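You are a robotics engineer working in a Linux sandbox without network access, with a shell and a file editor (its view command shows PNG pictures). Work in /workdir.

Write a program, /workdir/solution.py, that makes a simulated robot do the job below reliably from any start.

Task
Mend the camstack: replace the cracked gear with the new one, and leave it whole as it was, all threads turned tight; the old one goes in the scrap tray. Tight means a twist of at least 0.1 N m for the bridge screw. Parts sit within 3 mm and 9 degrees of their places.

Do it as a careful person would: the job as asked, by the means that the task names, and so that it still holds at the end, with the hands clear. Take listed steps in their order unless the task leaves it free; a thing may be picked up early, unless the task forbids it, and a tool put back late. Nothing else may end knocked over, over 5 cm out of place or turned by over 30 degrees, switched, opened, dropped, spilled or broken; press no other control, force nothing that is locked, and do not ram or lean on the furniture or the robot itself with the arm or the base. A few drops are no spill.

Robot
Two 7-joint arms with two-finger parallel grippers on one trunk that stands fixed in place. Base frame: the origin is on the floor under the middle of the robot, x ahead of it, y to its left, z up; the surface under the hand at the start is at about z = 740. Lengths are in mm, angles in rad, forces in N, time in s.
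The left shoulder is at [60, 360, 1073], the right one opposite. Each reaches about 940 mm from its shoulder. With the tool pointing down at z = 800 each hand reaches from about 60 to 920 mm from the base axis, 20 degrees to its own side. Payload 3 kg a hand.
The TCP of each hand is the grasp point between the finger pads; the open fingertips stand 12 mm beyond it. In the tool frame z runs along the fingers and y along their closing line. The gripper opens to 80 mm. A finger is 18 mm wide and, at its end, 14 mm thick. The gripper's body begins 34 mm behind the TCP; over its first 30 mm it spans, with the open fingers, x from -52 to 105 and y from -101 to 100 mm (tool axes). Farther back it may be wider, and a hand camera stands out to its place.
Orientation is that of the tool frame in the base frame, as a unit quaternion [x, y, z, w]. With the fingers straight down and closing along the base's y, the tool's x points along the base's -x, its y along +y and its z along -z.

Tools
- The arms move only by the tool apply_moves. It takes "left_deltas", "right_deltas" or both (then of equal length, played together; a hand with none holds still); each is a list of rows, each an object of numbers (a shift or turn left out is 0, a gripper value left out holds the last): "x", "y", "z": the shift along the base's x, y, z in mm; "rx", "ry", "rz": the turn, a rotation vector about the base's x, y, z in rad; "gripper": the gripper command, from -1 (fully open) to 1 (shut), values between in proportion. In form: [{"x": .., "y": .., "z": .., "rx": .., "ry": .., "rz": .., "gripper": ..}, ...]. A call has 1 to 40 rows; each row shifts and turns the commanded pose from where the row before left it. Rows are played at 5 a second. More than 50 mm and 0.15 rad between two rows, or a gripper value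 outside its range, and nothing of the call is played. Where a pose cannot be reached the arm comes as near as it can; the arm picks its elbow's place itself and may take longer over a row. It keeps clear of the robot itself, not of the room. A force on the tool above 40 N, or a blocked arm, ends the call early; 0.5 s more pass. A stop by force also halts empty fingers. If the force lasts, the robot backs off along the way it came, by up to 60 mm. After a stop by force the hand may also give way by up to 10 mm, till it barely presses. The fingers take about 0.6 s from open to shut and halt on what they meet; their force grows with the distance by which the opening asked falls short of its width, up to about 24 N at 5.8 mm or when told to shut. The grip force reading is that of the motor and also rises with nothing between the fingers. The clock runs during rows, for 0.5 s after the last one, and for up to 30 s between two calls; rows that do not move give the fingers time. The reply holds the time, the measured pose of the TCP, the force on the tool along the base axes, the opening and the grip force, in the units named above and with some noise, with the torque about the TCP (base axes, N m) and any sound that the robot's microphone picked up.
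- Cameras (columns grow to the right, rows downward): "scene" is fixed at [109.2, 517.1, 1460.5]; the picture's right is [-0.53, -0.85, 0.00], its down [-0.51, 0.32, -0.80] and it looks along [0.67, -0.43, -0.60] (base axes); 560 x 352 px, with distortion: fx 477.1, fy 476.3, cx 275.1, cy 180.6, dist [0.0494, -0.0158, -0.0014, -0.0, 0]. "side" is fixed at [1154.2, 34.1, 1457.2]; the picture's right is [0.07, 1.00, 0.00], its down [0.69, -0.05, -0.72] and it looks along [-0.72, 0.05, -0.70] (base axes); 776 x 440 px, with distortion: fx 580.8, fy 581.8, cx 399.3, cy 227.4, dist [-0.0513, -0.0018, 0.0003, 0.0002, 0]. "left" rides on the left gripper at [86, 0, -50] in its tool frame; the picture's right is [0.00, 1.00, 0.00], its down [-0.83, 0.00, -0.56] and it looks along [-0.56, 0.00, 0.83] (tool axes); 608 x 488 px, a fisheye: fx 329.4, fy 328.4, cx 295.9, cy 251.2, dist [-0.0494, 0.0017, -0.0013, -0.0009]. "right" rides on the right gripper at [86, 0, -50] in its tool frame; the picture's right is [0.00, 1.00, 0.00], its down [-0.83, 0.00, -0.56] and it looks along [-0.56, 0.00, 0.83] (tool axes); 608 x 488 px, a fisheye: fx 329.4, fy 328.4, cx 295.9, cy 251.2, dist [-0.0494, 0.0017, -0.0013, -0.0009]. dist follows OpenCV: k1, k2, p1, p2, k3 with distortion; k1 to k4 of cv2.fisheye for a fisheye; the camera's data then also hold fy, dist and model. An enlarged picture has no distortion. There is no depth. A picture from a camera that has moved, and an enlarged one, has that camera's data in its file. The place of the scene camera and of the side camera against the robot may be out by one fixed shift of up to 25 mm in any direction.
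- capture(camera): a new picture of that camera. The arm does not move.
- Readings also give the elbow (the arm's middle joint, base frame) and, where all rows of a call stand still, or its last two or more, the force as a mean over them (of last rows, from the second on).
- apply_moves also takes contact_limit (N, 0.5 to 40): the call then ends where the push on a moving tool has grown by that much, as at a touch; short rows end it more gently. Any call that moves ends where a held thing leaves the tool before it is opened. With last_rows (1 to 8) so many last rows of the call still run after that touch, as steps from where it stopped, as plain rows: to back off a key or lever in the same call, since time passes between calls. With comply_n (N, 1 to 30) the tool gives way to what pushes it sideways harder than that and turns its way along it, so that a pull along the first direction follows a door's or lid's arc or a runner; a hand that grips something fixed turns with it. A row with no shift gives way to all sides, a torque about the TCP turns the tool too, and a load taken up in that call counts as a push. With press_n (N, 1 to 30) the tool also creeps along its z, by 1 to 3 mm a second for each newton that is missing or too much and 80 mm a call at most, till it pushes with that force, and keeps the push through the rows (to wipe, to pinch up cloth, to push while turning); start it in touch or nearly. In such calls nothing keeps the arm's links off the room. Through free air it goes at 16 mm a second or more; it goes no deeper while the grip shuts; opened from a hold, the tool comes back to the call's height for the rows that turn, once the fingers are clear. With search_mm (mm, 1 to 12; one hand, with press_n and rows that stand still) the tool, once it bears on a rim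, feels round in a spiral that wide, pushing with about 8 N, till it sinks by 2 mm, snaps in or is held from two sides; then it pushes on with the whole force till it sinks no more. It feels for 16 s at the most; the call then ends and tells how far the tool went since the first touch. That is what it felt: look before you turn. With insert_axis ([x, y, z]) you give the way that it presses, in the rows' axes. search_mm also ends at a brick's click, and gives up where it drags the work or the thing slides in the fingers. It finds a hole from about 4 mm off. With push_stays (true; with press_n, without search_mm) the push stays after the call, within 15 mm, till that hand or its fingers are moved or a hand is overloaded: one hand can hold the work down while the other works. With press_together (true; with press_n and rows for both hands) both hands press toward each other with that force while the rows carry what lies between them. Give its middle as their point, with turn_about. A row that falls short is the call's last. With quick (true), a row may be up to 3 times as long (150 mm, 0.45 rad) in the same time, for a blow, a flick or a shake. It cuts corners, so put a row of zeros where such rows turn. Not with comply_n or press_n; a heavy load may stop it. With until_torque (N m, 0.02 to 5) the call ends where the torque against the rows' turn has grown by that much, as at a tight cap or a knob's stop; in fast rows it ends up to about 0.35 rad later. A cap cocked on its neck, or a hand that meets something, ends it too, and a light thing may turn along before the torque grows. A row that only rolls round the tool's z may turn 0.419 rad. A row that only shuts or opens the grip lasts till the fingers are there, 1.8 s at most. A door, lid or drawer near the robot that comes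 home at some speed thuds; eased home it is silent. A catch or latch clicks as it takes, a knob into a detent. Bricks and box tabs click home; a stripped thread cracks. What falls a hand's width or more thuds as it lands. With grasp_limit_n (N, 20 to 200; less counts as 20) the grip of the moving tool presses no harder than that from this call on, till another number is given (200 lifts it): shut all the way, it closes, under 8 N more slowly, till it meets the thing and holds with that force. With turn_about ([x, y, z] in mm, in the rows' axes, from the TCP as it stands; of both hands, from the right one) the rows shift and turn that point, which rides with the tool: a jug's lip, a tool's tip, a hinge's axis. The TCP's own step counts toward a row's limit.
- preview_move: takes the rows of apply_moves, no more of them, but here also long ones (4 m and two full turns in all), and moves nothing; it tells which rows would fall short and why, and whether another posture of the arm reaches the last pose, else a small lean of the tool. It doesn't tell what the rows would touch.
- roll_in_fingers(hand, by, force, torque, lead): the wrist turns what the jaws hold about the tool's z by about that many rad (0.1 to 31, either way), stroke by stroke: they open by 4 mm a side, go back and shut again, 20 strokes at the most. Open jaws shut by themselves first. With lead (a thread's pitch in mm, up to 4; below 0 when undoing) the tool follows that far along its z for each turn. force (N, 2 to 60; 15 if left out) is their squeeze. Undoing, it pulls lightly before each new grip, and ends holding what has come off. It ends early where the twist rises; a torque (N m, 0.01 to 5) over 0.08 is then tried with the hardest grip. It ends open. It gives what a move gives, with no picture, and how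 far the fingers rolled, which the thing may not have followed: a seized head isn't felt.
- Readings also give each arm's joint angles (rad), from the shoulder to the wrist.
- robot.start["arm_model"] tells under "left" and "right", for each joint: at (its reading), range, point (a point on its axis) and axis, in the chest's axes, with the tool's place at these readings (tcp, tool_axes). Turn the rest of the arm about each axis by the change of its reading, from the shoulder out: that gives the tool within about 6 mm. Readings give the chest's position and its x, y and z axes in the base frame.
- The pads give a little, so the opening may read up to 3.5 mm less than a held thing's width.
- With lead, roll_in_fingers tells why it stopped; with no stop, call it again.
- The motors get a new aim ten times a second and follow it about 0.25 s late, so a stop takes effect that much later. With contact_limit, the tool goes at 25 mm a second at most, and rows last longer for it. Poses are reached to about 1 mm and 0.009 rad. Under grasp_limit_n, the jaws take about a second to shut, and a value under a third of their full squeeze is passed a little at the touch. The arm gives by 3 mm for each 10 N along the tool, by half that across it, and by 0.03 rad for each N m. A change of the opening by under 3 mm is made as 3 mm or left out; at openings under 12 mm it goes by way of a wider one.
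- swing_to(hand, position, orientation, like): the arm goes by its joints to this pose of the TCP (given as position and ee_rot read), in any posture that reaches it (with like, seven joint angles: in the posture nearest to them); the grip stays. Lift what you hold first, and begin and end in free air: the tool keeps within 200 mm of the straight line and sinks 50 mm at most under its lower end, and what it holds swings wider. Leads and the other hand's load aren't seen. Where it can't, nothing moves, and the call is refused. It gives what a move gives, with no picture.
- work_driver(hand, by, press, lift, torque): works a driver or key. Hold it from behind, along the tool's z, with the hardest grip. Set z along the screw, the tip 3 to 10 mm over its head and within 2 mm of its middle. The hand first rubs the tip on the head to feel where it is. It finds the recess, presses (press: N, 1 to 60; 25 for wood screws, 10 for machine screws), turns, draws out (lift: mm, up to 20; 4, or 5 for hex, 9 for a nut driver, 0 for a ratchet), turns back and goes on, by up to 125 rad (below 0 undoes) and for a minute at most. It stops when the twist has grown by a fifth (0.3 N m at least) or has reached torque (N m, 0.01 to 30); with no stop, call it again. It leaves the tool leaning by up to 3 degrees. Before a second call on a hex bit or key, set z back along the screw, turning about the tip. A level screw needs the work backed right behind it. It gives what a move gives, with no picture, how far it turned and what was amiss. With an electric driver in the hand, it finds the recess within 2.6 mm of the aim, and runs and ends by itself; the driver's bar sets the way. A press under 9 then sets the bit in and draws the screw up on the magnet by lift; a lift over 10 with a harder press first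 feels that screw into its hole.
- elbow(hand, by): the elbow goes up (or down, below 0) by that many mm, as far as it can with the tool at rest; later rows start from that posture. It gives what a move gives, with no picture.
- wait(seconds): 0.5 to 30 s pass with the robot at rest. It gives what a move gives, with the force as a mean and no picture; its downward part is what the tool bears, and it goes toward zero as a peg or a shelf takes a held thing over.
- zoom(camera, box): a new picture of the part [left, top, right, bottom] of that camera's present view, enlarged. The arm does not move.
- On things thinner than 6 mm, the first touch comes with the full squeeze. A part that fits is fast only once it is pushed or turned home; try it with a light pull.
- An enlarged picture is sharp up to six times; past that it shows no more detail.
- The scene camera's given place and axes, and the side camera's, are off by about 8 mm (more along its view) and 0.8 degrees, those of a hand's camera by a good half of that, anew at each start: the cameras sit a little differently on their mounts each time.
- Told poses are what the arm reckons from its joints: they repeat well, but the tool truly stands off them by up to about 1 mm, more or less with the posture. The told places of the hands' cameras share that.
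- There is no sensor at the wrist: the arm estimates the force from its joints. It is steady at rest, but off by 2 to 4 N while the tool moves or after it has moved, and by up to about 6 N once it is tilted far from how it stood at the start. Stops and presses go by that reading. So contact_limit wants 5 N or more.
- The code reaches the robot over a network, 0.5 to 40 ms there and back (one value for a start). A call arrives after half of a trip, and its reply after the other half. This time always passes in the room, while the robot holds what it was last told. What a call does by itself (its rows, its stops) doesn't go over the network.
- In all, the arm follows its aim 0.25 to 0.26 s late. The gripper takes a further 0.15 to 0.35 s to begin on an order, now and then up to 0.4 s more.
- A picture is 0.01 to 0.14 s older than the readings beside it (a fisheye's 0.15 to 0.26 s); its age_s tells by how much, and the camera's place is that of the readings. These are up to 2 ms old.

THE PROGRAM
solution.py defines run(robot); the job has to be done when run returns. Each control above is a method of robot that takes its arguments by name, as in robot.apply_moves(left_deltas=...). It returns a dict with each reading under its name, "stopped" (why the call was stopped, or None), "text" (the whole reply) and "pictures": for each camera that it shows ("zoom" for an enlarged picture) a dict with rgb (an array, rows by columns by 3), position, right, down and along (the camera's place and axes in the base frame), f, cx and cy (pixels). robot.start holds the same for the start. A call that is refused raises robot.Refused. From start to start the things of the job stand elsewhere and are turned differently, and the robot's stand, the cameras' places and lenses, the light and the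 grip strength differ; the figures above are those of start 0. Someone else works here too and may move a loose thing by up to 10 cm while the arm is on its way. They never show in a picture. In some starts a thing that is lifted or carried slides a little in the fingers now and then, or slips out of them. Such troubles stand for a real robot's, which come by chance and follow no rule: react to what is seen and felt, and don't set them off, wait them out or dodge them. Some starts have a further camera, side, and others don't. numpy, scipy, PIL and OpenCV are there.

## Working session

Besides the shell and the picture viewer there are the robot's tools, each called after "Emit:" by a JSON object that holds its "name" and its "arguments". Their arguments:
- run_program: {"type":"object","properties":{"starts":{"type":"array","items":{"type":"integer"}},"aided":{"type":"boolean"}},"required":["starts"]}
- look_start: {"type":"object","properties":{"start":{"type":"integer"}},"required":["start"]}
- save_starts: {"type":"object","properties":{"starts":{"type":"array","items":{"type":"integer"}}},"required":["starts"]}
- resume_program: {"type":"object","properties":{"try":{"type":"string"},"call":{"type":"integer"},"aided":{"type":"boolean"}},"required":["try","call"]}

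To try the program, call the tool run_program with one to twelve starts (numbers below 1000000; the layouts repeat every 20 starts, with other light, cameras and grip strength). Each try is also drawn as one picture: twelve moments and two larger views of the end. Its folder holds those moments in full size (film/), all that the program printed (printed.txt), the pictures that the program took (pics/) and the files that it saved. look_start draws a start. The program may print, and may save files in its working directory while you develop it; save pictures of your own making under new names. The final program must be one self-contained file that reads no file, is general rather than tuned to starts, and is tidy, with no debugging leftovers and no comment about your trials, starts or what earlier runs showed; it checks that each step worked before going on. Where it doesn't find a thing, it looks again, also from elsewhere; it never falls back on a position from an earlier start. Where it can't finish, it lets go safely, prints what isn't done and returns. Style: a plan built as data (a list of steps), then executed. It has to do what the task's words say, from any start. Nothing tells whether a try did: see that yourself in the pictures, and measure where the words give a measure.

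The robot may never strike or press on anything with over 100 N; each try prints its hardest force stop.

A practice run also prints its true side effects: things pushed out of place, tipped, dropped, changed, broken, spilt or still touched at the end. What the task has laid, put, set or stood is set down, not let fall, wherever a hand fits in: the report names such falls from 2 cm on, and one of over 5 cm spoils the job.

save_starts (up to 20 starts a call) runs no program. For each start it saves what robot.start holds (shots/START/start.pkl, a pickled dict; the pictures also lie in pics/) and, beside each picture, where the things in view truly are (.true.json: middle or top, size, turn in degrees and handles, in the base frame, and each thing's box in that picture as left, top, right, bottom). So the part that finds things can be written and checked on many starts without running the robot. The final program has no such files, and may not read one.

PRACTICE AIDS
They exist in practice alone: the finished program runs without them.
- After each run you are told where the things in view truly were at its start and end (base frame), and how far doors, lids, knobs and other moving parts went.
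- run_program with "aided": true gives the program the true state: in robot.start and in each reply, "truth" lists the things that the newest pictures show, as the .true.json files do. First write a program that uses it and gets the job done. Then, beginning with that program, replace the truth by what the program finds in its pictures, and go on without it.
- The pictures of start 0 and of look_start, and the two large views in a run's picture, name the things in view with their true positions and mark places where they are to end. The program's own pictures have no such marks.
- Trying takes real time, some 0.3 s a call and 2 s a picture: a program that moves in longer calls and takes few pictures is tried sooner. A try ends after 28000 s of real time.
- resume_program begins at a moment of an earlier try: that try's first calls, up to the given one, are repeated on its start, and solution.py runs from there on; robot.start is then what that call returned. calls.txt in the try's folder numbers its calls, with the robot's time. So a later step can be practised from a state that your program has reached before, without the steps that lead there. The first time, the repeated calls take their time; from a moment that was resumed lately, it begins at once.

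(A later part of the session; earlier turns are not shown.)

```bash
cd /workdir; ls; wc -l src/*; cat dev/mk.sh
```

```text
dev
pics
runs
shots
solution.py
src
start0
v
   94 src/a_head.py
  276 src/b_shapes.py
  210 src/c_view.py
  208 src/d_hand.py
  320 src/e_worker.py
  413 src/f_job.py
 1521 total
#!/bin/bash
# mk.sh [clean | extra.py ...] : build solution.py
cd /workdir
if [ "$1" = clean ]; then cat src/*.py > solution.py; else cat src/*.py dev/dbg.py "$@" > solution.py; fi
python3 -m pyflakes solution.py 2>/dev/null | head; python3 -c "
import os; os.chdir('/tmp'); exec(open('/workdir/solution.py').read())"
```

```bash
cd /workdir; cat src/a_head.py src/b_shapes.py
```

```text
"""Mend the camstack: swap its cracked gear for the new one and screw it together again.

The left hand does the assembly and turns the screws. The right hand fetches the
screwdriver and moves whatever lies beyond the left hand's reach. Things are found by
matching their edges in the pictures of the hand cameras, which are first calibrated on the
finger pads and the camstack. Lengths are in mm, angles in rad, and a pose is a 4 x 4 matrix.
"""
from dataclasses import dataclass, field, replace
from functools import cached_property
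from itertools import product
from math import acos, atan2, ceil, cos, hypot, pi, radians, sin

import cv2
import numpy as np
from scipy.optimize import least_squares
from scipy.spatial.transform import Rotation


class Failed(Exception):
    """A step could not be done."""


# ---------------------------------------------------------------- geometry

UP = np.array([0.0, 0.0, 1.0])
FINGERS_DOWN = np.diag([-1.0, 1.0, -1.0, 1.0])


def pose(position=(0, 0, 0), turn=(0, 0, 0)):
    """The pose with this position and rotation vector."""
    result = np.eye(4)
    result[:3, :3] = Rotation.from_rotvec(turn).as_matrix()
    result[:3, 3] = position
    return result


def flat_pose(position, yaw=0.0):
    return pose(position, (0, 0, yaw))


def tool_pose(position, yaw, lean=(0, 0)):
    """Fingers down, turned by yaw, then leaning along the level vector lean by its length."""
    return pose(position, (lean[1], -lean[0], 0)) @ flat_pose((0, 0, 0), yaw) @ FINGERS_DOWN


def yaw_and_lean(tool):
    """The inverse of tool_pose."""
    along = tool[:3, 2]
    level = hypot(along[0], along[1])
    lean = along[:2] * atan2(level, -along[2]) / max(level, 1e-9)
    return yaw_of(pose(turn=(-lean[1], lean[0], 0)) @ tool @ FINGERS_DOWN), lean


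def yaw_of(frame):
    return atan2(frame[1, 0], frame[0, 0])


def inverse(frame):
    return np.linalg.inv(frame)


def carry(frame, points):
    """Points given in a frame, in the axes that the frame is given in."""
    return np.asarray(points, float) @ frame[:3, :3].T + frame[:3, 3]


def shifted(frame, by):
    return pose(by) @ frame


def at_height(frame, z):
    return shifted(frame, UP * (z - frame[2, 3]))


def turn_between(first, second):
    return Rotation.from_matrix(second[:3, :3] @ first[:3, :3].T).as_rotvec()


def heading(angle):
    return np.array([cos(angle), sin(angle)])


def wrap(angle, period=2 * pi):
    return (angle + period / 2) % period - period / 2


def norm(vectors):
    return np.linalg.norm(vectors, axis=-1)


def unit(vectors):
    return vectors / np.maximum(norm(vectors), 1e-9)[..., None]


# ---------------------------------------------------------------- what the things look like

# Colours as logarithms against the mat's: (red - green, blue - green), and a range of brightness.
COLOURS = {
    "mat": ((-0.01, 0.0), (-0.6, 0.3)),
    "white": ((-0.02, 0.09), (-0.25, 0.6)),
    "steel": ((-0.06, 0.12), (-0.9, 0.3)),
    "black": ((0.0, 0.07), (-2.5, -0.75)),
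    "teal": ((-0.22, 0.19), (-1.4, -0.4)),
    "red": ((0.6, 0.09), (-1.6, 0.0)),
    "orange": ((0.28, -0.25), (-1.2, 0.2)),
    "yellow": ((0.1, -0.55), (-1.0, 0.2)),
    "green": ((-0.35, -0.15), (-1.4, 0.0)),
    "blue": ((-0.22, 0.58), (-1.4, 0.0)),
    "wood": ((0.33, -0.1), (-1.4, -0.4)),
}
ALWAYS, NEAR_SIDE, FAR_SIDE = 0, 1, -1


@dataclass(eq=False)
class Shape:
    """A thing in its own frame.

    Each row of edges holds a point, the edge's direction, and the side from which it is seen (or
    zeros). Each row of profile holds x, radius and direction of a body that is round about the x
    axis. patches are points of known colour and solids are boxes (low corner, high corner).
    """
    name: str
    edges: np.ndarray
    patches: dict
    solids: list
    grain: float                # the smallest detail that can be trusted
    period: float = 2 * pi      # it looks the same when turned by this
    yaw_step: float = 0.17      # its colours tell its yaw to about this
    profile: np.ndarray = None
    lying: np.ndarray = field(default_factory=pose)   # its pose on the table
    mounted: object = None      # the shape that shows of it on the shaft
    below: np.ndarray = None    # the edges that show from underneath
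    tumbles: list = ()          # the turns about its middle with which it may come to rest after a fall
    tip: tuple = (0, 0, 0)      # the point of it that is aimed when it is held from behind,
    tip_shape: object = None    # and what then shows there, about that point in the tool's axes

    @cached_property
    def corners(self):
        return np.array([(x, y, z) for low, high in self.solids
                         for x in (low[0], high[0]) for y in (low[1], high[1]) for z in (low[2], high[2])], float)

    @cached_property
    def middle(self):
        return (self.corners.min(axis=0) + self.corners.max(axis=0)) / 2

    @cached_property
    def flip(self):
        """The pose in its own frame in which it lies upside down."""
        return pose(2 * self.middle, (pi, 0, 0))

    def seen_from(self, eye):
        """The points and directions of the edges that show to an eye in the thing's frame."""
        edges = self.edges if self.below is None or eye[2] > self.middle[2] else self.below
        if self.profile is not None:
            edges = np.vstack([edges, contour(self.profile, eye)])
        points, along, facing = np.split(edges, 3, axis=1)
        seen = ((facing * (eye - points)).sum(axis=1) >= 0) & in_sight(points, eye, self.solids)
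        return points[seen], along[seen]


def in_sight(points, eye, solids):
    """For each point, whether none of the boxes hides it from the eye."""
    seen = np.ones(len(points), bool)
    for low, high in solids:
        ends = np.array([np.add(low, 1.0) - points, np.subtract(high, 1.0) - points]) / (eye - points + 1e-9)
        enters, leaves = ends.min(axis=0).max(axis=1), ends.max(axis=0).min(axis=1)
        seen &= (enters > leaves) | (enters < 0)
    return seen


def contour(profile, eye):
    """Edge rows for the outline that a round body shows to an eye."""
    x, radius, dx, dr = np.split(profile, 4, axis=1)
    axis, toward = np.array([1.0, 0, 0]), unit(eye * (0, 1, 1))
    cosine = (radius + dr / dx * (eye[0] - x)) / (eye @ toward)
    sine = np.sqrt(np.maximum(1 - cosine ** 2, 0))
    rows = []
    for side in (1, -1):
        outward = cosine * toward + side * sine * np.cross(axis, toward)
        points = x * axis + radius * outward
        along = unit(np.cross(dx * outward - dr * axis, eye - points))
        rows.append(np.c_[points, along, 0 * points][sine[:, 0] > 0])
    return np.vstack(rows)


def spread(corners, spacing):
    """Evenly spaced points along an open polyline, with its direction at each."""
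    corners = np.array(corners, float)
    sides = np.diff(corners, axis=0)
    run = np.r_[0, np.cumsum(norm(sides))]
    count = max(1, round(run[-1] / spacing))
    stations = (np.arange(count) + 0.5) * run[-1] / count
    side = np.searchsorted(run, stations) - 1
    return corners[side] + unit(sides[side]) * (stations - run[side])[:, None], unit(sides[side])


def line(corners, spacing, seen=ALWAYS):
    """Edge rows of a polyline that runs anticlockwise round the thing."""
    points, along = spread(corners, spacing)
    return np.c_[points, along, seen * np.cross(along, UP)]


def both_sides(corners, spacing):
    """Edge rows of a polyline and of its mirror image in y."""
    return np.vstack([line(np.multiply(corners, (1, side, 1)), spacing) for side in (1, -1)])


def turned(corners, spacing):
    """Profile rows of a polyline of (x, radius)."""
    points = spread(corners, spacing)[0]
    return np.c_[points, unit(np.gradient(points, axis=0))]


def band(x, radius, spacing):
    """Edge rows of a border between two colours that runs round the x axis."""
    rows = line(ring(radius, x), spacing, NEAR_SIDE)
    return np.roll(rows.reshape(-1, 3, 3), 1, axis=2).reshape(-1, 9)


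def rectangle(x, y, z):
    """A closed polyline round the ranges x and y; a single number stands for plus and minus."""
    (x0, x1), (y0, y1) = [v if isinstance(v, tuple) else (-v, v) for v in (x, y)]
    return [(x0, y0, z), (x1, y0, z), (x1, y1, z), (x0, y1, z), (x0, y0, z)]


def ring(radius, z, count=48, half=pi):
    """A polyline round the z axis, from -half to half; radius is a number or a function of the angle."""
    angles = np.linspace(-half, half, count + 1)
    radii = radius(angles) if callable(radius) else radius
    return np.c_[radii * np.cos(angles), radii * np.sin(angles), np.full(count + 1, z)]


def box(x, y, z):
    return tuple(zip(*[v if isinstance(v, tuple) else (-v, v) for v in (x, y, z)]))


def lobes(count, top, foot, inner, outer, phase=0.0):
    """The radius of a toothed disc; top and foot are a tooth's half widths in degrees."""
    return lambda angles: np.interp(np.degrees(abs(wrap(angles - radians(phase), 2 * pi / count))),
                                    (top, foot), (outer, inner))


def rotated(rows, frame):
    """Edge rows carried into another frame."""
    return (rows.reshape(-1, 3) @ frame[:3, :3].T).reshape(-1, 9) + np.r_[frame[:3, 3], np.zeros(6)]


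def tilts(count, steepest):
    """Turns about level axes that spread a thing's z axis evenly round the upright."""
    angles = np.arccos(np.linspace(1, cos(steepest), count))
    return [pose(turn=(*angle * heading(2.4 * number), 0)) for number, angle in enumerate(angles)]


def rim(radius, z, seen=ALWAYS):
    return line(ring(radius, z, 720), 0.9, seen)


def disc(name, colour, height, upper, lower):
    """A cam or gear with its chamfered square hole; upper and lower are edge rows with that face up."""
    hole = [line(rectangle(6.25, 6.25, height), 0.6), line(rectangle(5.3, 5.3, height - 1), 0.6, FAR_SIDE)]
    patches = {colour: np.vstack([ring(19, height, 10)[1:], ring(10.5, height, 4)[1:]]), "mat": ring(42, 0, 12)[1:]}
    solids = [box(x, y, (0, height)) for x, y in ((26, 11), (20, 20), (11, 26))]
    shape = Shape(name, np.vstack(upper + hole), patches, solids, 0.3, pi / 2, pi / 2)
    return replace(shape, mounted=replace(shape, edges=upper[0]), below=rotated(np.vstack(lower + hole), shape.flip),
                   tumbles=[tilt @ pose(turn=(turn, 0, 0)) for tilt in tilts(100, pi / 2) for turn in (0, pi)])


def cam(name, colour, radius):
    """A cam has a round hub on its lower face."""
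    lower = [rim(radius, CAM_HEIGHT - HUB_HEIGHT), rim(radius, 0, NEAR_SIDE), line(ring(14, CAM_HEIGHT), 0.6)]
    return disc(name, colour, CAM_HEIGHT, [rim(radius, CAM_HEIGHT), rim(radius, HUB_HEIGHT, NEAR_SIDE)], lower)


def gear(name, colour):
    """A gear's teeth slant, so they stand differently to the hole on its two faces."""
    points, along = spread([(26, 0, GEAR_HEIGHT), (26, -2.3, 0)], 3)
    crest = np.c_[points, along, unit(points * (1, 0, 0))]
    faces = [[rim(lobes(32, 1.4, 4.2, 23.2, 26, phase), GEAR_HEIGHT),
              *[rotated(crest, flat_pose((0, 0, 0), radians(phase + side + 11.25 * tooth)))
                for tooth in range(32) for side in (-1.4, 1.4)]] for phase in (4.2, 0.8)]
    return disc(name, colour, GEAR_HEIGHT, *faces)


CAM_HEIGHT, GEAR_HEIGHT, HUB_HEIGHT = 11.0, 14.0, 3.0
CAMS = [cam("blue cam", "blue", lambda a: 23.2 + 1.8 * np.cos(8 * a)),
        cam("green cam", "green", lobes(4, 6.5, 17.5, 21.4, 25)),
        cam("yellow cam", "yellow", lambda a: 21.4 + 3.6 * abs(np.cos(2 * a))),
        cam("red cam", "red", lobes(12, 4.9, 10.1, 21.4, 25))]
NEW_GEAR, OLD_GEAR = gear("new gear", "white"), gear("cracked gear", "orange")

# In the camstack's frame x points away from its label, y along the bridge, z up from the table.
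GEAR_SEAT, BRIDGE_SEAT, BRIDGE_HEIGHT, SCREW_Y, HEAD_HEIGHT = 24.0, 83.0, 8.0, 52.0, 4.0
BRIDGE_TOP = BRIDGE_SEAT + BRIDGE_HEIGHT
SHOULDER = 82.0   # here the square shaft ends in a round pin


def bridge_edges(z):
    return np.vstack([line(rectangle(11, 64, z + BRIDGE_HEIGHT), 2), line(rectangle(11, 64, z), 3, NEAR_SIDE),
                      line(ring(4, z + BRIDGE_HEIGHT), 1)])


CAMSTACK = Shape("camstack",
                 np.vstack([line(rectangle(50, 85, 6.6), 4, FAR_SIDE), line(rectangle(50, 85, 1.5), 4, NEAR_SIDE),
                            line(rectangle((-47.7, -36.3), 45.1, 8.4), 2), bridge_edges(BRIDGE_SEAT)]),
                 {"teal": [(x, y, 6) for x in (-38, 0, 38) for y in (-77, 77)] + [(-38, y, 6) for y in (-58, 58)],
                  "mat": [(-58, y, 0) for y in (-70, -25, 25, 70)] + [(x, y, 0) for x in (-32, 32) for y in (-96, 96)],
                  "blue": [(x, 0, 82) for x in (-17, 17)]},
                 [box(50, 85, (0, 7)), box(13, 106, (0, 6)), box(33, 70, (0, GEAR_SEAT)),
                  box(25, 25, (0, BRIDGE_SEAT)), box(11, 64, (0, BRIDGE_TOP))], 0.5)
BRIDGE = Shape("bridge", bridge_edges(0),
               {"steel": [(x, y, 8) for x in (-6, 6) for y in (-59, -36, -15, 15, 36, 59)],
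                "mat": [(x, y, 0) for x in (-23, 23) for y in (-50, 0, 50)] + [(0, -76, 0), (0, 76, 0)]},
               [box(11, 64, (0, BRIDGE_HEIGHT))], 0.4, pi, below=rotated(bridge_edges(0), pose(UP * 8, (pi, 0, 0))),
               tumbles=[pose(turn=(pitch, 0, 0)) @ pose(turn=(0, roll, 0))
                        for pitch in np.radians(range(-40, 41, 8)) for roll in np.radians(range(-75, 91, 15))])

# The ends of the wide open fingers with their pads, in the tool frame.
PADS = Shape("finger pads", np.vstack([both_sides(edge, 0.4) for edge in (
    [(9, 41, 9.3), (9, 53, 9.3)], [(9, 49.1, 8.5), (9, 49.1, -5)], [(9, 53.9, 8.5), (9, 53.9, -5)],
    [(9, 56, -7), (9, 65.6, -21)], [(8, 48, -5.7), (-8, 48, -5.7)], [(-9, 41, -5.8), (-9, 47.5, -5.8)])]),
             {}, [box(9, y, (-5, 9)) for y in ((-54, -41), (41, 54))], 0.3)

# The screwdriver points along its x axis, and lies on its handle with the tip down.
DRIVER_END = 102.0
HANDLE = [(-102, 2), (-101, 7.5), (-98, 12), (-93, 15), (-86, 16), (-48, 16), (-38, 15.3), (-23, 12.5), (-16, 12),
          (-7, 12.8), (-2, 11.8), (0.6, 9), (1.5, 4)]
BIT = Shape("bit", np.vstack([both_sides([(0, 2.9, -10), (0, 2.9, -4.2), (0, 2.5, -3), (0, 0.6, -0.3)], 0.3),
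                              both_sides([(2.6, 0, -3), (0.7, 0.55, -0.4)], 0.3),
                              both_sides([(0, 2.9, -30), (0, 2.9, -16)], 2), line(ring(2.9, -16), 0.35, NEAR_SIDE)]),
            {}, [box(2, 2, (-30, -4))], 0.2)
DRIVER = Shape("screwdriver", np.vstack([band(-23.3, 12.5, 2), band(88, 2.8, 1.5)]),
               {"black": [(x, y, 8) for x in (-75, -55, -35) for y in (-5, 5)],
                "red": [(x, y, 6) for x in (-96, -15, -5) for y in (-5, 5)],
                "mat": [(x, y, -15) for x in (-75, -10, 30) for y in (-32, 32)]},
               [box((-102, 1.5), 17, 16), box((1.5, 102), 3, 3)], 1.0, yaw_step=0.12,
               profile=np.vstack([turned(HANDLE, 1.8), turned([(10, 2.8), (88, 2.8)], 8),
                                  turned([(88, 2.8), (97.5, 2.8), (100, 2), (102, 0.3)], 1.5)]),
               tumbles=[pose(turn=(0, pitch, 0)) for pitch in np.radians(range(-24, 29, 4))],
               lying=pose((0, 0, 13.5), (0, 0.07, 0)), tip=(DRIVER_END, 0, 0), tip_shape=BIT)

# A screw stands on its tip, and of a standing one only the head shows.
SCREW_LENGTH, PITCH = 17.0, 1.0
HELD_SCREW = Shape("held screw", np.vstack([line(ring(4.5, -17), 0.5), line(ring(5.5, -12.9, half=0.9), 0.6),
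                                            both_sides([(0, 3, -9), (0, 3, -0.7)], 0.5),
                                            line(ring(3, -0.7), 0.3, NEAR_SIDE)]),
                   {}, [box(4.6, 4.6, (-17, -13)), box(2, 2, (-13, 0))], 0.2)
SCREWS = [Shape(name, np.vstack([line(ring(4.5, 17), 0.4), line(ring(5.5, 12.9), 0.6, NEAR_SIDE)]),
                {}, [box(4.6, 4.6, (0, SCREW_LENGTH))], 0.2, tip_shape=HELD_SCREW)
          for name in ("left screw", "right screw")]

TRAY_FLOOR, TRAY_RIM = 4.0, 28.0
TRAY = Shape("scrap tray", np.vstack([line(rectangle(55, 50, TRAY_RIM - 1), 4, FAR_SIDE),
                                      line(rectangle(52, 47, TRAY_RIM - 1), 4, NEAR_SIDE)]),
             {"red": spread(rectangle(47, 42, TRAY_RIM), 22)[0], "mat": spread(rectangle(72, 67, 10), 35)[0]},
             [box(55, 50, (0, 2))] + [box(55, y, (0, TRAY_RIM)) for y in ((-50, -47), (47, 50))]
             + [box(x, 50, (0, TRAY_RIM)) for x in ((-55, -52), (52, 55))], 1.2, pi, pi)
BLOCK_HEIGHT, BLOCK_HOLE = 11.0, 20.0
BLOCK = Shape("screw block", np.vstack([line(rectangle(40, 20, BLOCK_HEIGHT), 2), line(rectangle(40, 20, 0), 2, NEAR_SIDE),
                                        *[line(ring(3.5, BLOCK_HEIGHT) + (x, 0, 0), 1.5) for x in (-BLOCK_HOLE, BLOCK_HOLE)]]),
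              {"wood": spread(rectangle(33, 13, 11), 20)[0], "mat": spread(rectangle(53, 33, 5), 30)[0]},
              [box(40, 20, (0, BLOCK_HEIGHT))], 0.5, pi)

# The leaflet stands on its lower edge and leans back along its x axis.
LEAFLET = Shape("leaflet", line([(100, 210, 198), (0, 210, 0), (0, -210, 0), (100, -210, 198)], 8),
                {"white": [(6, y, 12) for y in range(-195, 196, 39)]
                          + [(z / 2, y, z) for y in (-202, 202) for z in (30, 60, 90)],
                 "mat": [(-9, y, 0) for y in range(-195, 196, 39)] + [(x, y, 0) for x in (5, 30) for y in (-222, 222)]},
                [box((z / 2 - 5, 193), 212, (z, z + 22)) for z in range(0, 264, 22)], 2.0, yaw_step=0.07)
```

```bash
cd /workdir; cat src/c_view.py src/d_hand.py
```

```text
# ---------------------------------------------------------------- pictures

def told_pose(picture):
    """The pose that a picture's data give for its camera."""
    axes = np.column_stack([picture[name] for name in ("right", "down", "along")])
    return pose(picture["position"], Rotation.from_matrix(axes).as_rotvec())


@dataclass
class View:
    """A hand camera's picture, with the tool's pose and opening and the camera's pose in the tool frame."""
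    picture: dict
    tool: np.ndarray
    opening: float
    mount: np.ndarray

    @property
    def rgb(self):
        return self.picture["rgb"]

    @cached_property
    def camera(self):
        return self.tool @ self.mount

    @property
    def eye(self):
        return self.camera[:3, 3]

    def past_fingers(self, points):
        """For each point in the base frame, whether it shows beside the fingers."""
        solids = [box(10, tuple(sorted(side * (self.opening / 2 + np.array(y)))), z) for side in (1, -1)
                  for y, z in (((-1, 15), (-7, 10.5)), ((7, 22), (-16, -5)), ((12, 27), (-34, -14)))]
        return in_sight(carry(inverse(self.tool), points), self.mount[:3, 3], solids)

    def project(self, points):
        """The pixels (column, row) of points in the base frame."""
        local = (np.asarray(points, float) - self.eye) @ self.camera[:3, :3]
        lens = self.picture
        if lens.get("model") == "fisheye":
            radius = np.maximum(norm(local[..., :2]), 1e-9)
            angle = np.minimum(np.arctan2(radius, local[..., 2]), 1.4)
            scale = angle * np.polyval([*lens["dist"][::-1], 1], angle ** 2) / radius
        else:
            scale = 1 / np.maximum(local[..., 2], 1e-3)
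        focal = np.array([lens["f"], lens.get("fy", lens["f"])])
        return local[..., :2] * scale[..., None] * focal + [lens["cx"], lens["cy"]]


def logarithm(rgb):
    return np.log(rgb.astype(np.float32) + 8)


def blurred(image, sigma):
    return cv2.GaussianBlur(image, (0, 0), sigma)


def sample(image, pixels, outside=0.0):
    """The image's values at an array of pixels with two leading axes."""
    return cv2.remap(image, pixels.astype(np.float32), None, cv2.INTER_LINEAR, borderValue=(outside,) * 4)


def grid(xs, ys, z):
    return np.stack(np.broadcast_arrays(np.asarray(xs)[:, None], np.asarray(ys)[None, :], z), axis=-1)


def likeness(view, mat, colour):
    """For each pixel, from 0 to 1, how well it has the named colour; mat is the mat's own."""
    tint, (darkest, brightest) = COLOURS[colour]
    image = blurred(logarithm(view.rgb), 1.0) - mat
    chroma, light = image[..., ::2] - image[..., 1:2], image.mean(axis=2)
    tint = np.array(tint, np.float32)
    strength = np.clip(chroma @ tint / (tint @ tint), 0.8, 1.8)
    miss = norm(chroma - strength[..., None] * tint) / (0.045 + 0.15 * norm(tint))
    return np.exp(-miss ** 2 - ((light - np.clip(light, darkest, brightest)) / 0.15) ** 2).astype(np.float32)


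def colour_score(view, maps, shape, yaw, places):
    """How well the shape's patches agree with the picture at each place of a grid."""
    score = 1.0
    for colour, points in shape.patches.items():
        points = carry(flat_pose((0, 0, 0), yaw) @ shape.lying, points)
        score = score * np.mean([sample(maps[colour], view.project(places + point)) for point in points], axis=0)
    return score ** (1 / len(shape.patches))


def candidates(view, mat, shape, places, yaws, count=3):
    """The poses on a grid of places at which the colours fit best, with their scores."""
    maps = {colour: likeness(view, mat, colour) for colour in shape.patches}
    scores = np.array([blurred(colour_score(view, maps, shape, yaw, places), 0.7) for yaw in yaws])
    found = []
    for _ in range(count):
        turn, i, j = np.unravel_index(scores.argmax(), scores.shape)
        found.append((float(scores[turn, i, j]), flat_pose(places[i, j], yaws[turn]) @ shape.lying))
        scores[:, norm(places - places[i, j]) < 40] = 0
    return found


def edge_field(view, sigma):
    """Each pixel's edge direction as a doubled angle, of length near 1 on a clear edge."""
    image = blurred(logarithm(view.rgb), sigma)
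    slope = (cv2.Sobel(image, -1, 1, 0) + 1j * cv2.Sobel(image, -1, 0, 1)) * sigma / 8
    edges = (slope ** 2).sum(axis=2) / ((abs(slope) ** 2).sum(axis=2) + 0.025 ** 2)
    return np.dstack([edges.real, edges.imag]).astype(np.float32)


def outline(view, shape, place):
    """The shape's visible edge points in its own frame, their pixels, and the edges' normals there."""
    points, along = shape.seen_from(carry(inverse(place), view.eye))
    if shape is not PADS:
        seen = view.past_fingers(carry(place, points))
        if seen.mean() > 0.3:
            points, along = points[seen], along[seen]
    pixels = view.project(carry(place, points))
    normals = unit(view.project(carry(place, points + 0.1 * along)) - pixels) @ [[0, 1], [-1, 0]]
    return points, pixels, normals


def pixels_per_mm(view, place):
    return view.picture["f"] / norm(place[:3, 3] - view.eye)


def edge_score(edges, pixels, normals):
    doubled = np.c_[normals[:, 0] ** 2 - normals[:, 1] ** 2, 2 * normals[:, 0] * normals[:, 1]]
    return np.einsum("ijk,jk->i", sample(edges, pixels), doubled) / len(normals)


def support(view, shape, place):
    """From 0 to 1, how much of the shape's outline the picture shows at this pose."""
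    _, pixels, normals = outline(view, shape, place)
    edges = edge_field(view, max(1.2, 0.7 * shape.grain * pixels_per_mm(view, place)))
    return float(edge_score(edges, pixels[None], normals)[0])


def search(view, shape, guess, reach, swing, axes=np.eye(3)[:2]):
    """The pose within reach (along two axes) and swing (about z) of guess whose edges fit best."""
    cell = max(2 * shape.grain, reach / 25)
    edges = edge_field(view, max(1.2, 0.6 * cell * pixels_per_mm(view, guess)))
    steps = np.arange(-ceil(reach / cell), ceil(reach / cell) + 1) * cell
    shifts = grid(steps, steps, 0)[..., :2].reshape(-1, 2) @ axes
    count = ceil(swing * abs(shape.corners[:, :2]).max() / cell / 1.3)
    best = (-1.0, guess)
    for yaw in np.linspace(-swing, swing, 2 * count + 1):
        place = guess @ flat_pose((0, 0, 0), yaw)
        points, _, normals = outline(view, shape, place)
        scores = edge_score(edges, view.project(carry(place, points) + shifts[:, None]), normals)
        if scores.max() > best[0]:
            best = (scores.max(), shifted(place, shifts[scores.argmax()]))
    return best[1]


def nearest_edges(view, shape, place, reach):
    """For each edge point of the shape, the clearest edge within reach along its normal."""
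    points, pixels, normals = outline(view, shape, place)
    scale = pixels_per_mm(view, place)
    image = blurred(logarithm(view.rgb), max(1.0, 0.15 * reach * scale))
    offsets = np.linspace(-1, 1, 41) * max(reach * scale, 3.0)
    across = pixels[:, None] + offsets[:, None] * normals[:, None]
    slope = norm(sample(image, across + normals[:, None], np.nan) - sample(image, across - normals[:, None], np.nan))
    slope = np.nan_to_num(slope)
    inner = slope[:, 1:-1]
    peaks = (inner > slope[:, :-2]) & (inner >= slope[:, 2:])
    worth = peaks * np.sqrt(inner) * np.exp(-(offsets[1:-1] / offsets[-1]) ** 2)
    index, rows = worth.argmax(axis=1) + 1, np.arange(len(points))
    before, peak, after = (slope[rows, index + k] for k in (-1, 0, 1))
    fine = np.clip((after - before) / (4 * peak - 2 * before - 2 * after + 1e-9), -0.5, 0.5)
    targets = pixels + (offsets[index] + fine * (offsets[1] - offsets[0]))[:, None] * normals
    weights = (worth.max(axis=1) > 0) * peak / (peak + 0.06) / scale
    return points, targets, normals * weights[:, None]


def fit(sightings, limits, reach):
    """The numbers, each of about its limit at most, with which the shapes' edges fit the pictures'.

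    sightings turns the numbers into a list of (view, shape, pose). reach is how far the edges may
    be off at first, in grains.
    """
    def misses(values):
        scaled = np.concatenate([((view.project(carry(place, points)) - targets) * normals).sum(axis=1) / shape.grain
                                 for (view, shape, place), (points, targets, normals)
                                 in zip(sightings(values * limits), matches)]) / (0.3 * width)
        return np.r_[np.sign(scaled) * np.sqrt(np.log1p(scaled ** 2)), values]

    values = np.zeros(len(limits))
    for width in np.geomspace(reach, 1.5, 3 + round(reach / 3)):
        matches = [nearest_edges(view, shape, place, width * shape.grain)
                   for view, shape, place in sightings(values * limits)]
        values = least_squares(misses, values, method="lm", max_nfev=200).x
    return values * limits


FLAT = (20, 20, 0, 0, 0, 0.3)


def step_pose(steps):
    return pose(steps[:3], steps[3:6])


def refine(view, shape, guess, freedom=FLAT):
    """The pose whose edges fit best; freedom says how far each shift and turn of guess may be off."""
    return guess @ step_pose(fit(lambda steps: [(view, shape, guess @ step_pose(steps))], freedom, 4))


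def calibration(views, guess):
    """The camstack's pose and the camera's mount, from pictures that show the camstack and the finger pads."""
    def sightings(steps):
        moved = [replace(view, mount=view.mount @ step_pose(steps[6:])) for view in views]
        return [(view, CAMSTACK, guess @ step_pose(steps)) for view in moved] + [(view, PADS, view.tool) for view in moved]

    view, _, place = sightings(fit(sightings, (*FLAT, 3, 3, 3, 0.01, 0.01, 0.01), 8))[0]
    return place, view.mount
# ---------------------------------------------------------------- the hands

FINGERTIP = 12.3     # beyond the TCP
PALM = 34.0          # behind the TCP
WRIST_BACK = 207.0   # the wrist's centre lies this far behind the TCP ...
WRIST_SIDE = 88.0    # ... and this far beside the tool's axis
ARM_LENGTH = 716.0   # from the shoulder to the wrist's centre, just short of full stretch
UPPER_ARM, FOREARM = 326.0, 393.0
FOREARM_CRANK = 0.21  # the forearm's axis stands this much steeper than the line from the elbow to the wrist
OVERLAP = 160.0      # each hand keeps within this of its own side
YAW_RANGE = radians(155)

HAND_BODY = np.vstack([spread(outline, 12)[0] for outline in (
    rectangle(30, 100, -PALM), rectangle(15, 80, -PALM), rectangle(32, 102, -65), rectangle(32, 102, -95),
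    rectangle((-52, 0), 20, -45), rectangle((0, 100), 18, -PALM - 3), rectangle((0, 107), 20, -65),
    ring(58, -130), ring(58, -170), ring(58, -210), ring(58, -260))])


def fingers(opening):
    """Points on the edges of both fingers, in the tool frame."""
    side = spread([(0, FINGERTIP), (14, FINGERTIP), (15, -6), (26, -20), (27, -PALM)], 5)[0]
    return np.array([(x, sign * (opening / 2 + y), z) for x in (-9, 9) for sign in (-1, 1)
                     for y, z in [(0, FINGERTIP), (14, FINGERTIP), *side]])


class Hand:
    """One arm with its gripper and camera, and what it holds."""

    def __init__(self, robot, name, readings):
        self.robot, self.name, self.readings = robot, name, readings
        self.side = 1 if name == "left" else -1
        self.shoulder = np.add(readings["chest position"], (60, 360 * self.side, 0))
        self.lens = robot.start["pictures"][name]
        self.mount = inverse(self.tool) @ told_pose(self.lens)
        self.first_posture = readings[name + "_joint angles"]
        self.load = None     # the shape in the fingers,
        self.grip = None     # how it was taken,
        self.held = None     # and its pose in the tool frame

    @property
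    def tool(self):
        turn = Rotation.from_quat(self.readings[self.name + "_ee_rot"]).as_rotvec()
        return pose(self.readings[self.name + "_position"], turn)

    @property
    def width(self):
        return self.readings[self.name + "_grip_width"]

    @property
    def tip(self):
        """The tip of the load, in the tool frame."""
        return carry(self.held, self.load.tip)

    @property
    def hull(self):
        """Points all over the hand and its load, in the tool frame."""
        load = [carry(self.held, self.load.corners)] if self.load else []
        return np.vstack([HAND_BODY, fingers(self.width), *load])

    @property
    def parked(self):
        position = (480, 400 * self.side, 1060)
        return tool_pose(position, self.easy_yaw(position))

    def bearing(self, position):
        """The direction from the shoulder to a place."""
        return atan2(position[1] - self.shoulder[1], position[0] - self.shoulder[0])

    def easy_yaw(self, position):
        """The yaw at which the wrist is in the middle of its range."""
        return self.bearing(position) - self.side * pi / 4

    def wrist_angle(self, tool):
        return wrap(yaw_and_lean(tool)[0] - self.easy_yaw(tool[:3, 3]))

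    def spare_reach(self, tool):
        wrist = carry(inverse(tool), self.shoulder) + UP * WRIST_BACK
        return ARM_LENGTH - hypot(norm(wrist[:2]) - WRIST_SIDE, wrist[2])

    def reaches(self, tool):
        return self.spare_reach(tool) >= 0 and abs(self.wrist_angle(tool)) <= YAW_RANGE \
            and self.side * tool[1, 3] > -OVERLAP

    def wrist_bend(self, tool):
        """About how far the tool is from pointing along the forearm or above it, where the wrist flips over."""
        wrist, lean = carry(tool, -UP * WRIST_BACK), yaw_and_lean(tool)[1]
        out, up = norm((wrist - self.shoulder)[:2]) - WRIST_SIDE, wrist[2] - self.shoulder[2]
        span, bearing = hypot(out, up), self.bearing(wrist)
        forearm = atan2(out, -up) - acos(min(1, (FOREARM ** 2 + span ** 2 - UPPER_ARM ** 2) / (2 * FOREARM * span)))
        below = forearm - FOREARM_CRANK - lean @ heading(bearing)
        return hypot(max(below, 0), lean @ heading(bearing + pi / 2)) + 0.7 * min(below, 0)

    def aimed(self, point, probe=(0, 0, 0), turn=0.0):
        """The pose that brings a point of the tool, probe, to point, as upright as the reach allows."""
        for lean in np.arange(0, 0.5, 0.005):
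            tool = tool_pose((0, 0, 0), self.easy_yaw(point) + turn, lean * heading(self.bearing(point)))
            tool = shifted(tool, point - carry(tool, probe))
            if self.spare_reach(tool) >= 0:
                break
        return tool

    def path(self, start, goal, step=45.0):
        """Poses along the straight line; the wrist turns the way that keeps it in its range."""
        ends = [np.r_[tool[:3, 3], self.easy_yaw(tool[:3, 3]) + self.wrist_angle(tool), yaw_and_lean(tool)[1]]
                for tool in (start, goal)]
        change = ends[1] - ends[0]
        count = max(1, ceil(norm(change[:3]) / step), ceil((abs(change[3]) + norm(change[4:])) / 0.14))
        return [tool_pose(p[:3], p[3], p[4:]) for p in np.linspace(*ends, count + 1)]

    def call(self, control, **arguments):
        reply = getattr(self.robot, control)(**arguments)
        self.readings.update(reply)
        return reply

    def play(self, rows, **options):
        return self.call("apply_moves", **{self.name + "_deltas": rows}, **options)

    def move(self, goal, step=45.0, opening=None, touch=None):
        """Go to goal. With touch (N), stop at a contact. Tells whether the hand got there."""
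        path = self.path(self.tool, goal, step)
        rows = [dict(zip(("x", "y", "z", "rx", "ry", "rz"), map(float, (*(b - a)[:3, 3], *turn_between(a, b)))))
                for a, b in zip(path, path[1:])] + ([] if touch else [{}])
        if opening is not None:
            rows[0]["gripper"] = 1 - opening / 40
        for first in range(0, len(rows), 40):
            if self.play(rows[first:first + 40], **({"contact_limit": touch} if touch else {}))["stopped"]:
                return False
        return norm((self.tool - goal)[:3, 3]) < 6 and norm(turn_between(goal, self.tool)) < 0.05

    def swing(self, goal):
        """Go to goal by the joints, into a posture like the first one."""
        self.call("swing_to", hand=self.name, position=goal[:3, 3].tolist(), like=self.first_posture,
                  orientation=Rotation.from_matrix(goal[:3, :3]).as_quat().tolist())

    def unwind(self):
        """Roll the wrist back to the middle of its range, the way it came."""
        turn = self.tool[:3, 2] * self.side * (self.readings[self.name + "_joint angles"][6] + pi / 4)
        self.play([dict(zip(("rx", "ry", "rz"), map(float, turn / 10)))] * 10 + [{}])

    def open_to(self, opening):
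        self.play([{"gripper": 1 - opening / 40}, {}])

    def view(self, picture):
        return View(picture, self.tool, self.width, self.mount)

    def capture(self):
        return self.view(self.call("capture", camera=self.name)["pictures"][self.name])

    def zoom(self, points, margin):
        """An enlarged picture of the points and of margin (mm) around them."""
        whole = self.view(self.lens)
        pixels = whole.project(points)
        low, high = pixels.min(axis=0), pixels.max(axis=0)
        half = (high - low).max() / 2 + margin * self.lens["f"] / norm(points - whole.eye).min()
        if half > 200:
            return self.capture()
        half = max(half, 30)
        centre = np.clip((low + high) / 2, half, np.array(self.lens["rgb"].shape[1::-1]) - half)
        box = [int(v) for v in (*(centre - half), *(centre + half))]
        return self.view(self.call("zoom", camera=self.name, box=box)["pictures"]["zoom"])


# ---------------------------------------------------------------- ways to take the things

@dataclass(eq=False)
class Grip:
    """The tool's pose in a thing's frame, what the fingers read on it, and how wide they open for it."""
    tool: np.ndarray
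    width: float
    opening: float


def side_grips(height, yaws, pitches, width, opening, ys=(0,)):
    """Grips on a flat thing. A pitch raises the camera's side, and the fingertips stay off the table."""
    return [Grip(flat_pose((0, y, 1.8 + FINGERTIP * cos(pitch) + 9 * sin(pitch) if pitch else height), yaw)
                 @ pose(turn=(0, pitch, 0)) @ FINGERS_DOWN, width, opening)
            for pitch, yaw, y in product(np.radians(pitches), np.radians(yaws), ys)]


def driver_grips(xs, yaws, rolls, width, opening):
    """Grips across the lying screwdriver, drawn back till the fingertips stay off the table."""
    grips = []
    for roll, x, yaw in product(np.radians(rolls), xs, np.radians(yaws)):
        tool = pose((x, 0, 0), (roll, 0, 0)) @ flat_pose((0, 0, 0), yaw) @ FINGERS_DOWN
        lowest = carry(DRIVER.lying @ tool, fingers(opening))[:, 2].min()
        grips.append(Grip(tool @ pose((0, 0, min(0, lowest - 1.2) / cos(roll))), width, opening))
    return grips


def grip_from_behind(height, width):
    """Takes a part that lies too deep on the shaft for the palm: leaning, between the two posts."""
    return Grip(tool_pose((-7, 0, height), pi, (radians(40), 0)), width, width + 4.2)


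GEAR_WIDTH, CAM_WIDTH, BRIDGE_WIDTH = 50.8, 48.7, 21.7
ALL_ROUND = range(0, 360, 15)
SHAFT_GRIPS = driver_grips([20], [0], [0], 5, 24) + driver_grips([20], [0], [6, -6, 12, -12, 17, -17], 5, 18)
WORKING_GRIP = Grip(pose((PALM - DRIVER_END, 0, 0), (0, pi / 2, 0)), 33, 54)
SCREW_GRIP = Grip(pose(UP * (SCREW_LENGTH + 6.5)) @ FINGERS_DOWN, 9.5, 20)
FITTING_GRIPS = {NEW_GEAR: side_grips(19.5, ALL_ROUND, [0], GEAR_WIDTH, 64),
                 BRIDGE: side_grips(14.2, [-90], [0], BRIDGE_WIDTH, 38),
                 **{cam: side_grips(14.2, [-90], [0], CAM_WIDTH, 62) for cam in CAMS}}
ANY_GRIPS = {DRIVER: SHAFT_GRIPS + driver_grips([-55, -72], [0, 180], [0, 8, -8, 16, -16, 21, -21, 25, -25], 33, 44),
             BRIDGE: side_grips(14.2, [-90, 90], [0, 15, 30, 45], BRIDGE_WIDTH, 36, (0, 28, -28, 54, -54)),
             **{gear: side_grips(19.5, ALL_ROUND, range(0, 41, 5), GEAR_WIDTH, 64) for gear in (NEW_GEAR, OLD_GEAR)},
             **{cam: side_grips(14.2, range(0, 360, 90), [0, 15, 30, 45], CAM_WIDTH, 62) for cam in CAMS}}
```

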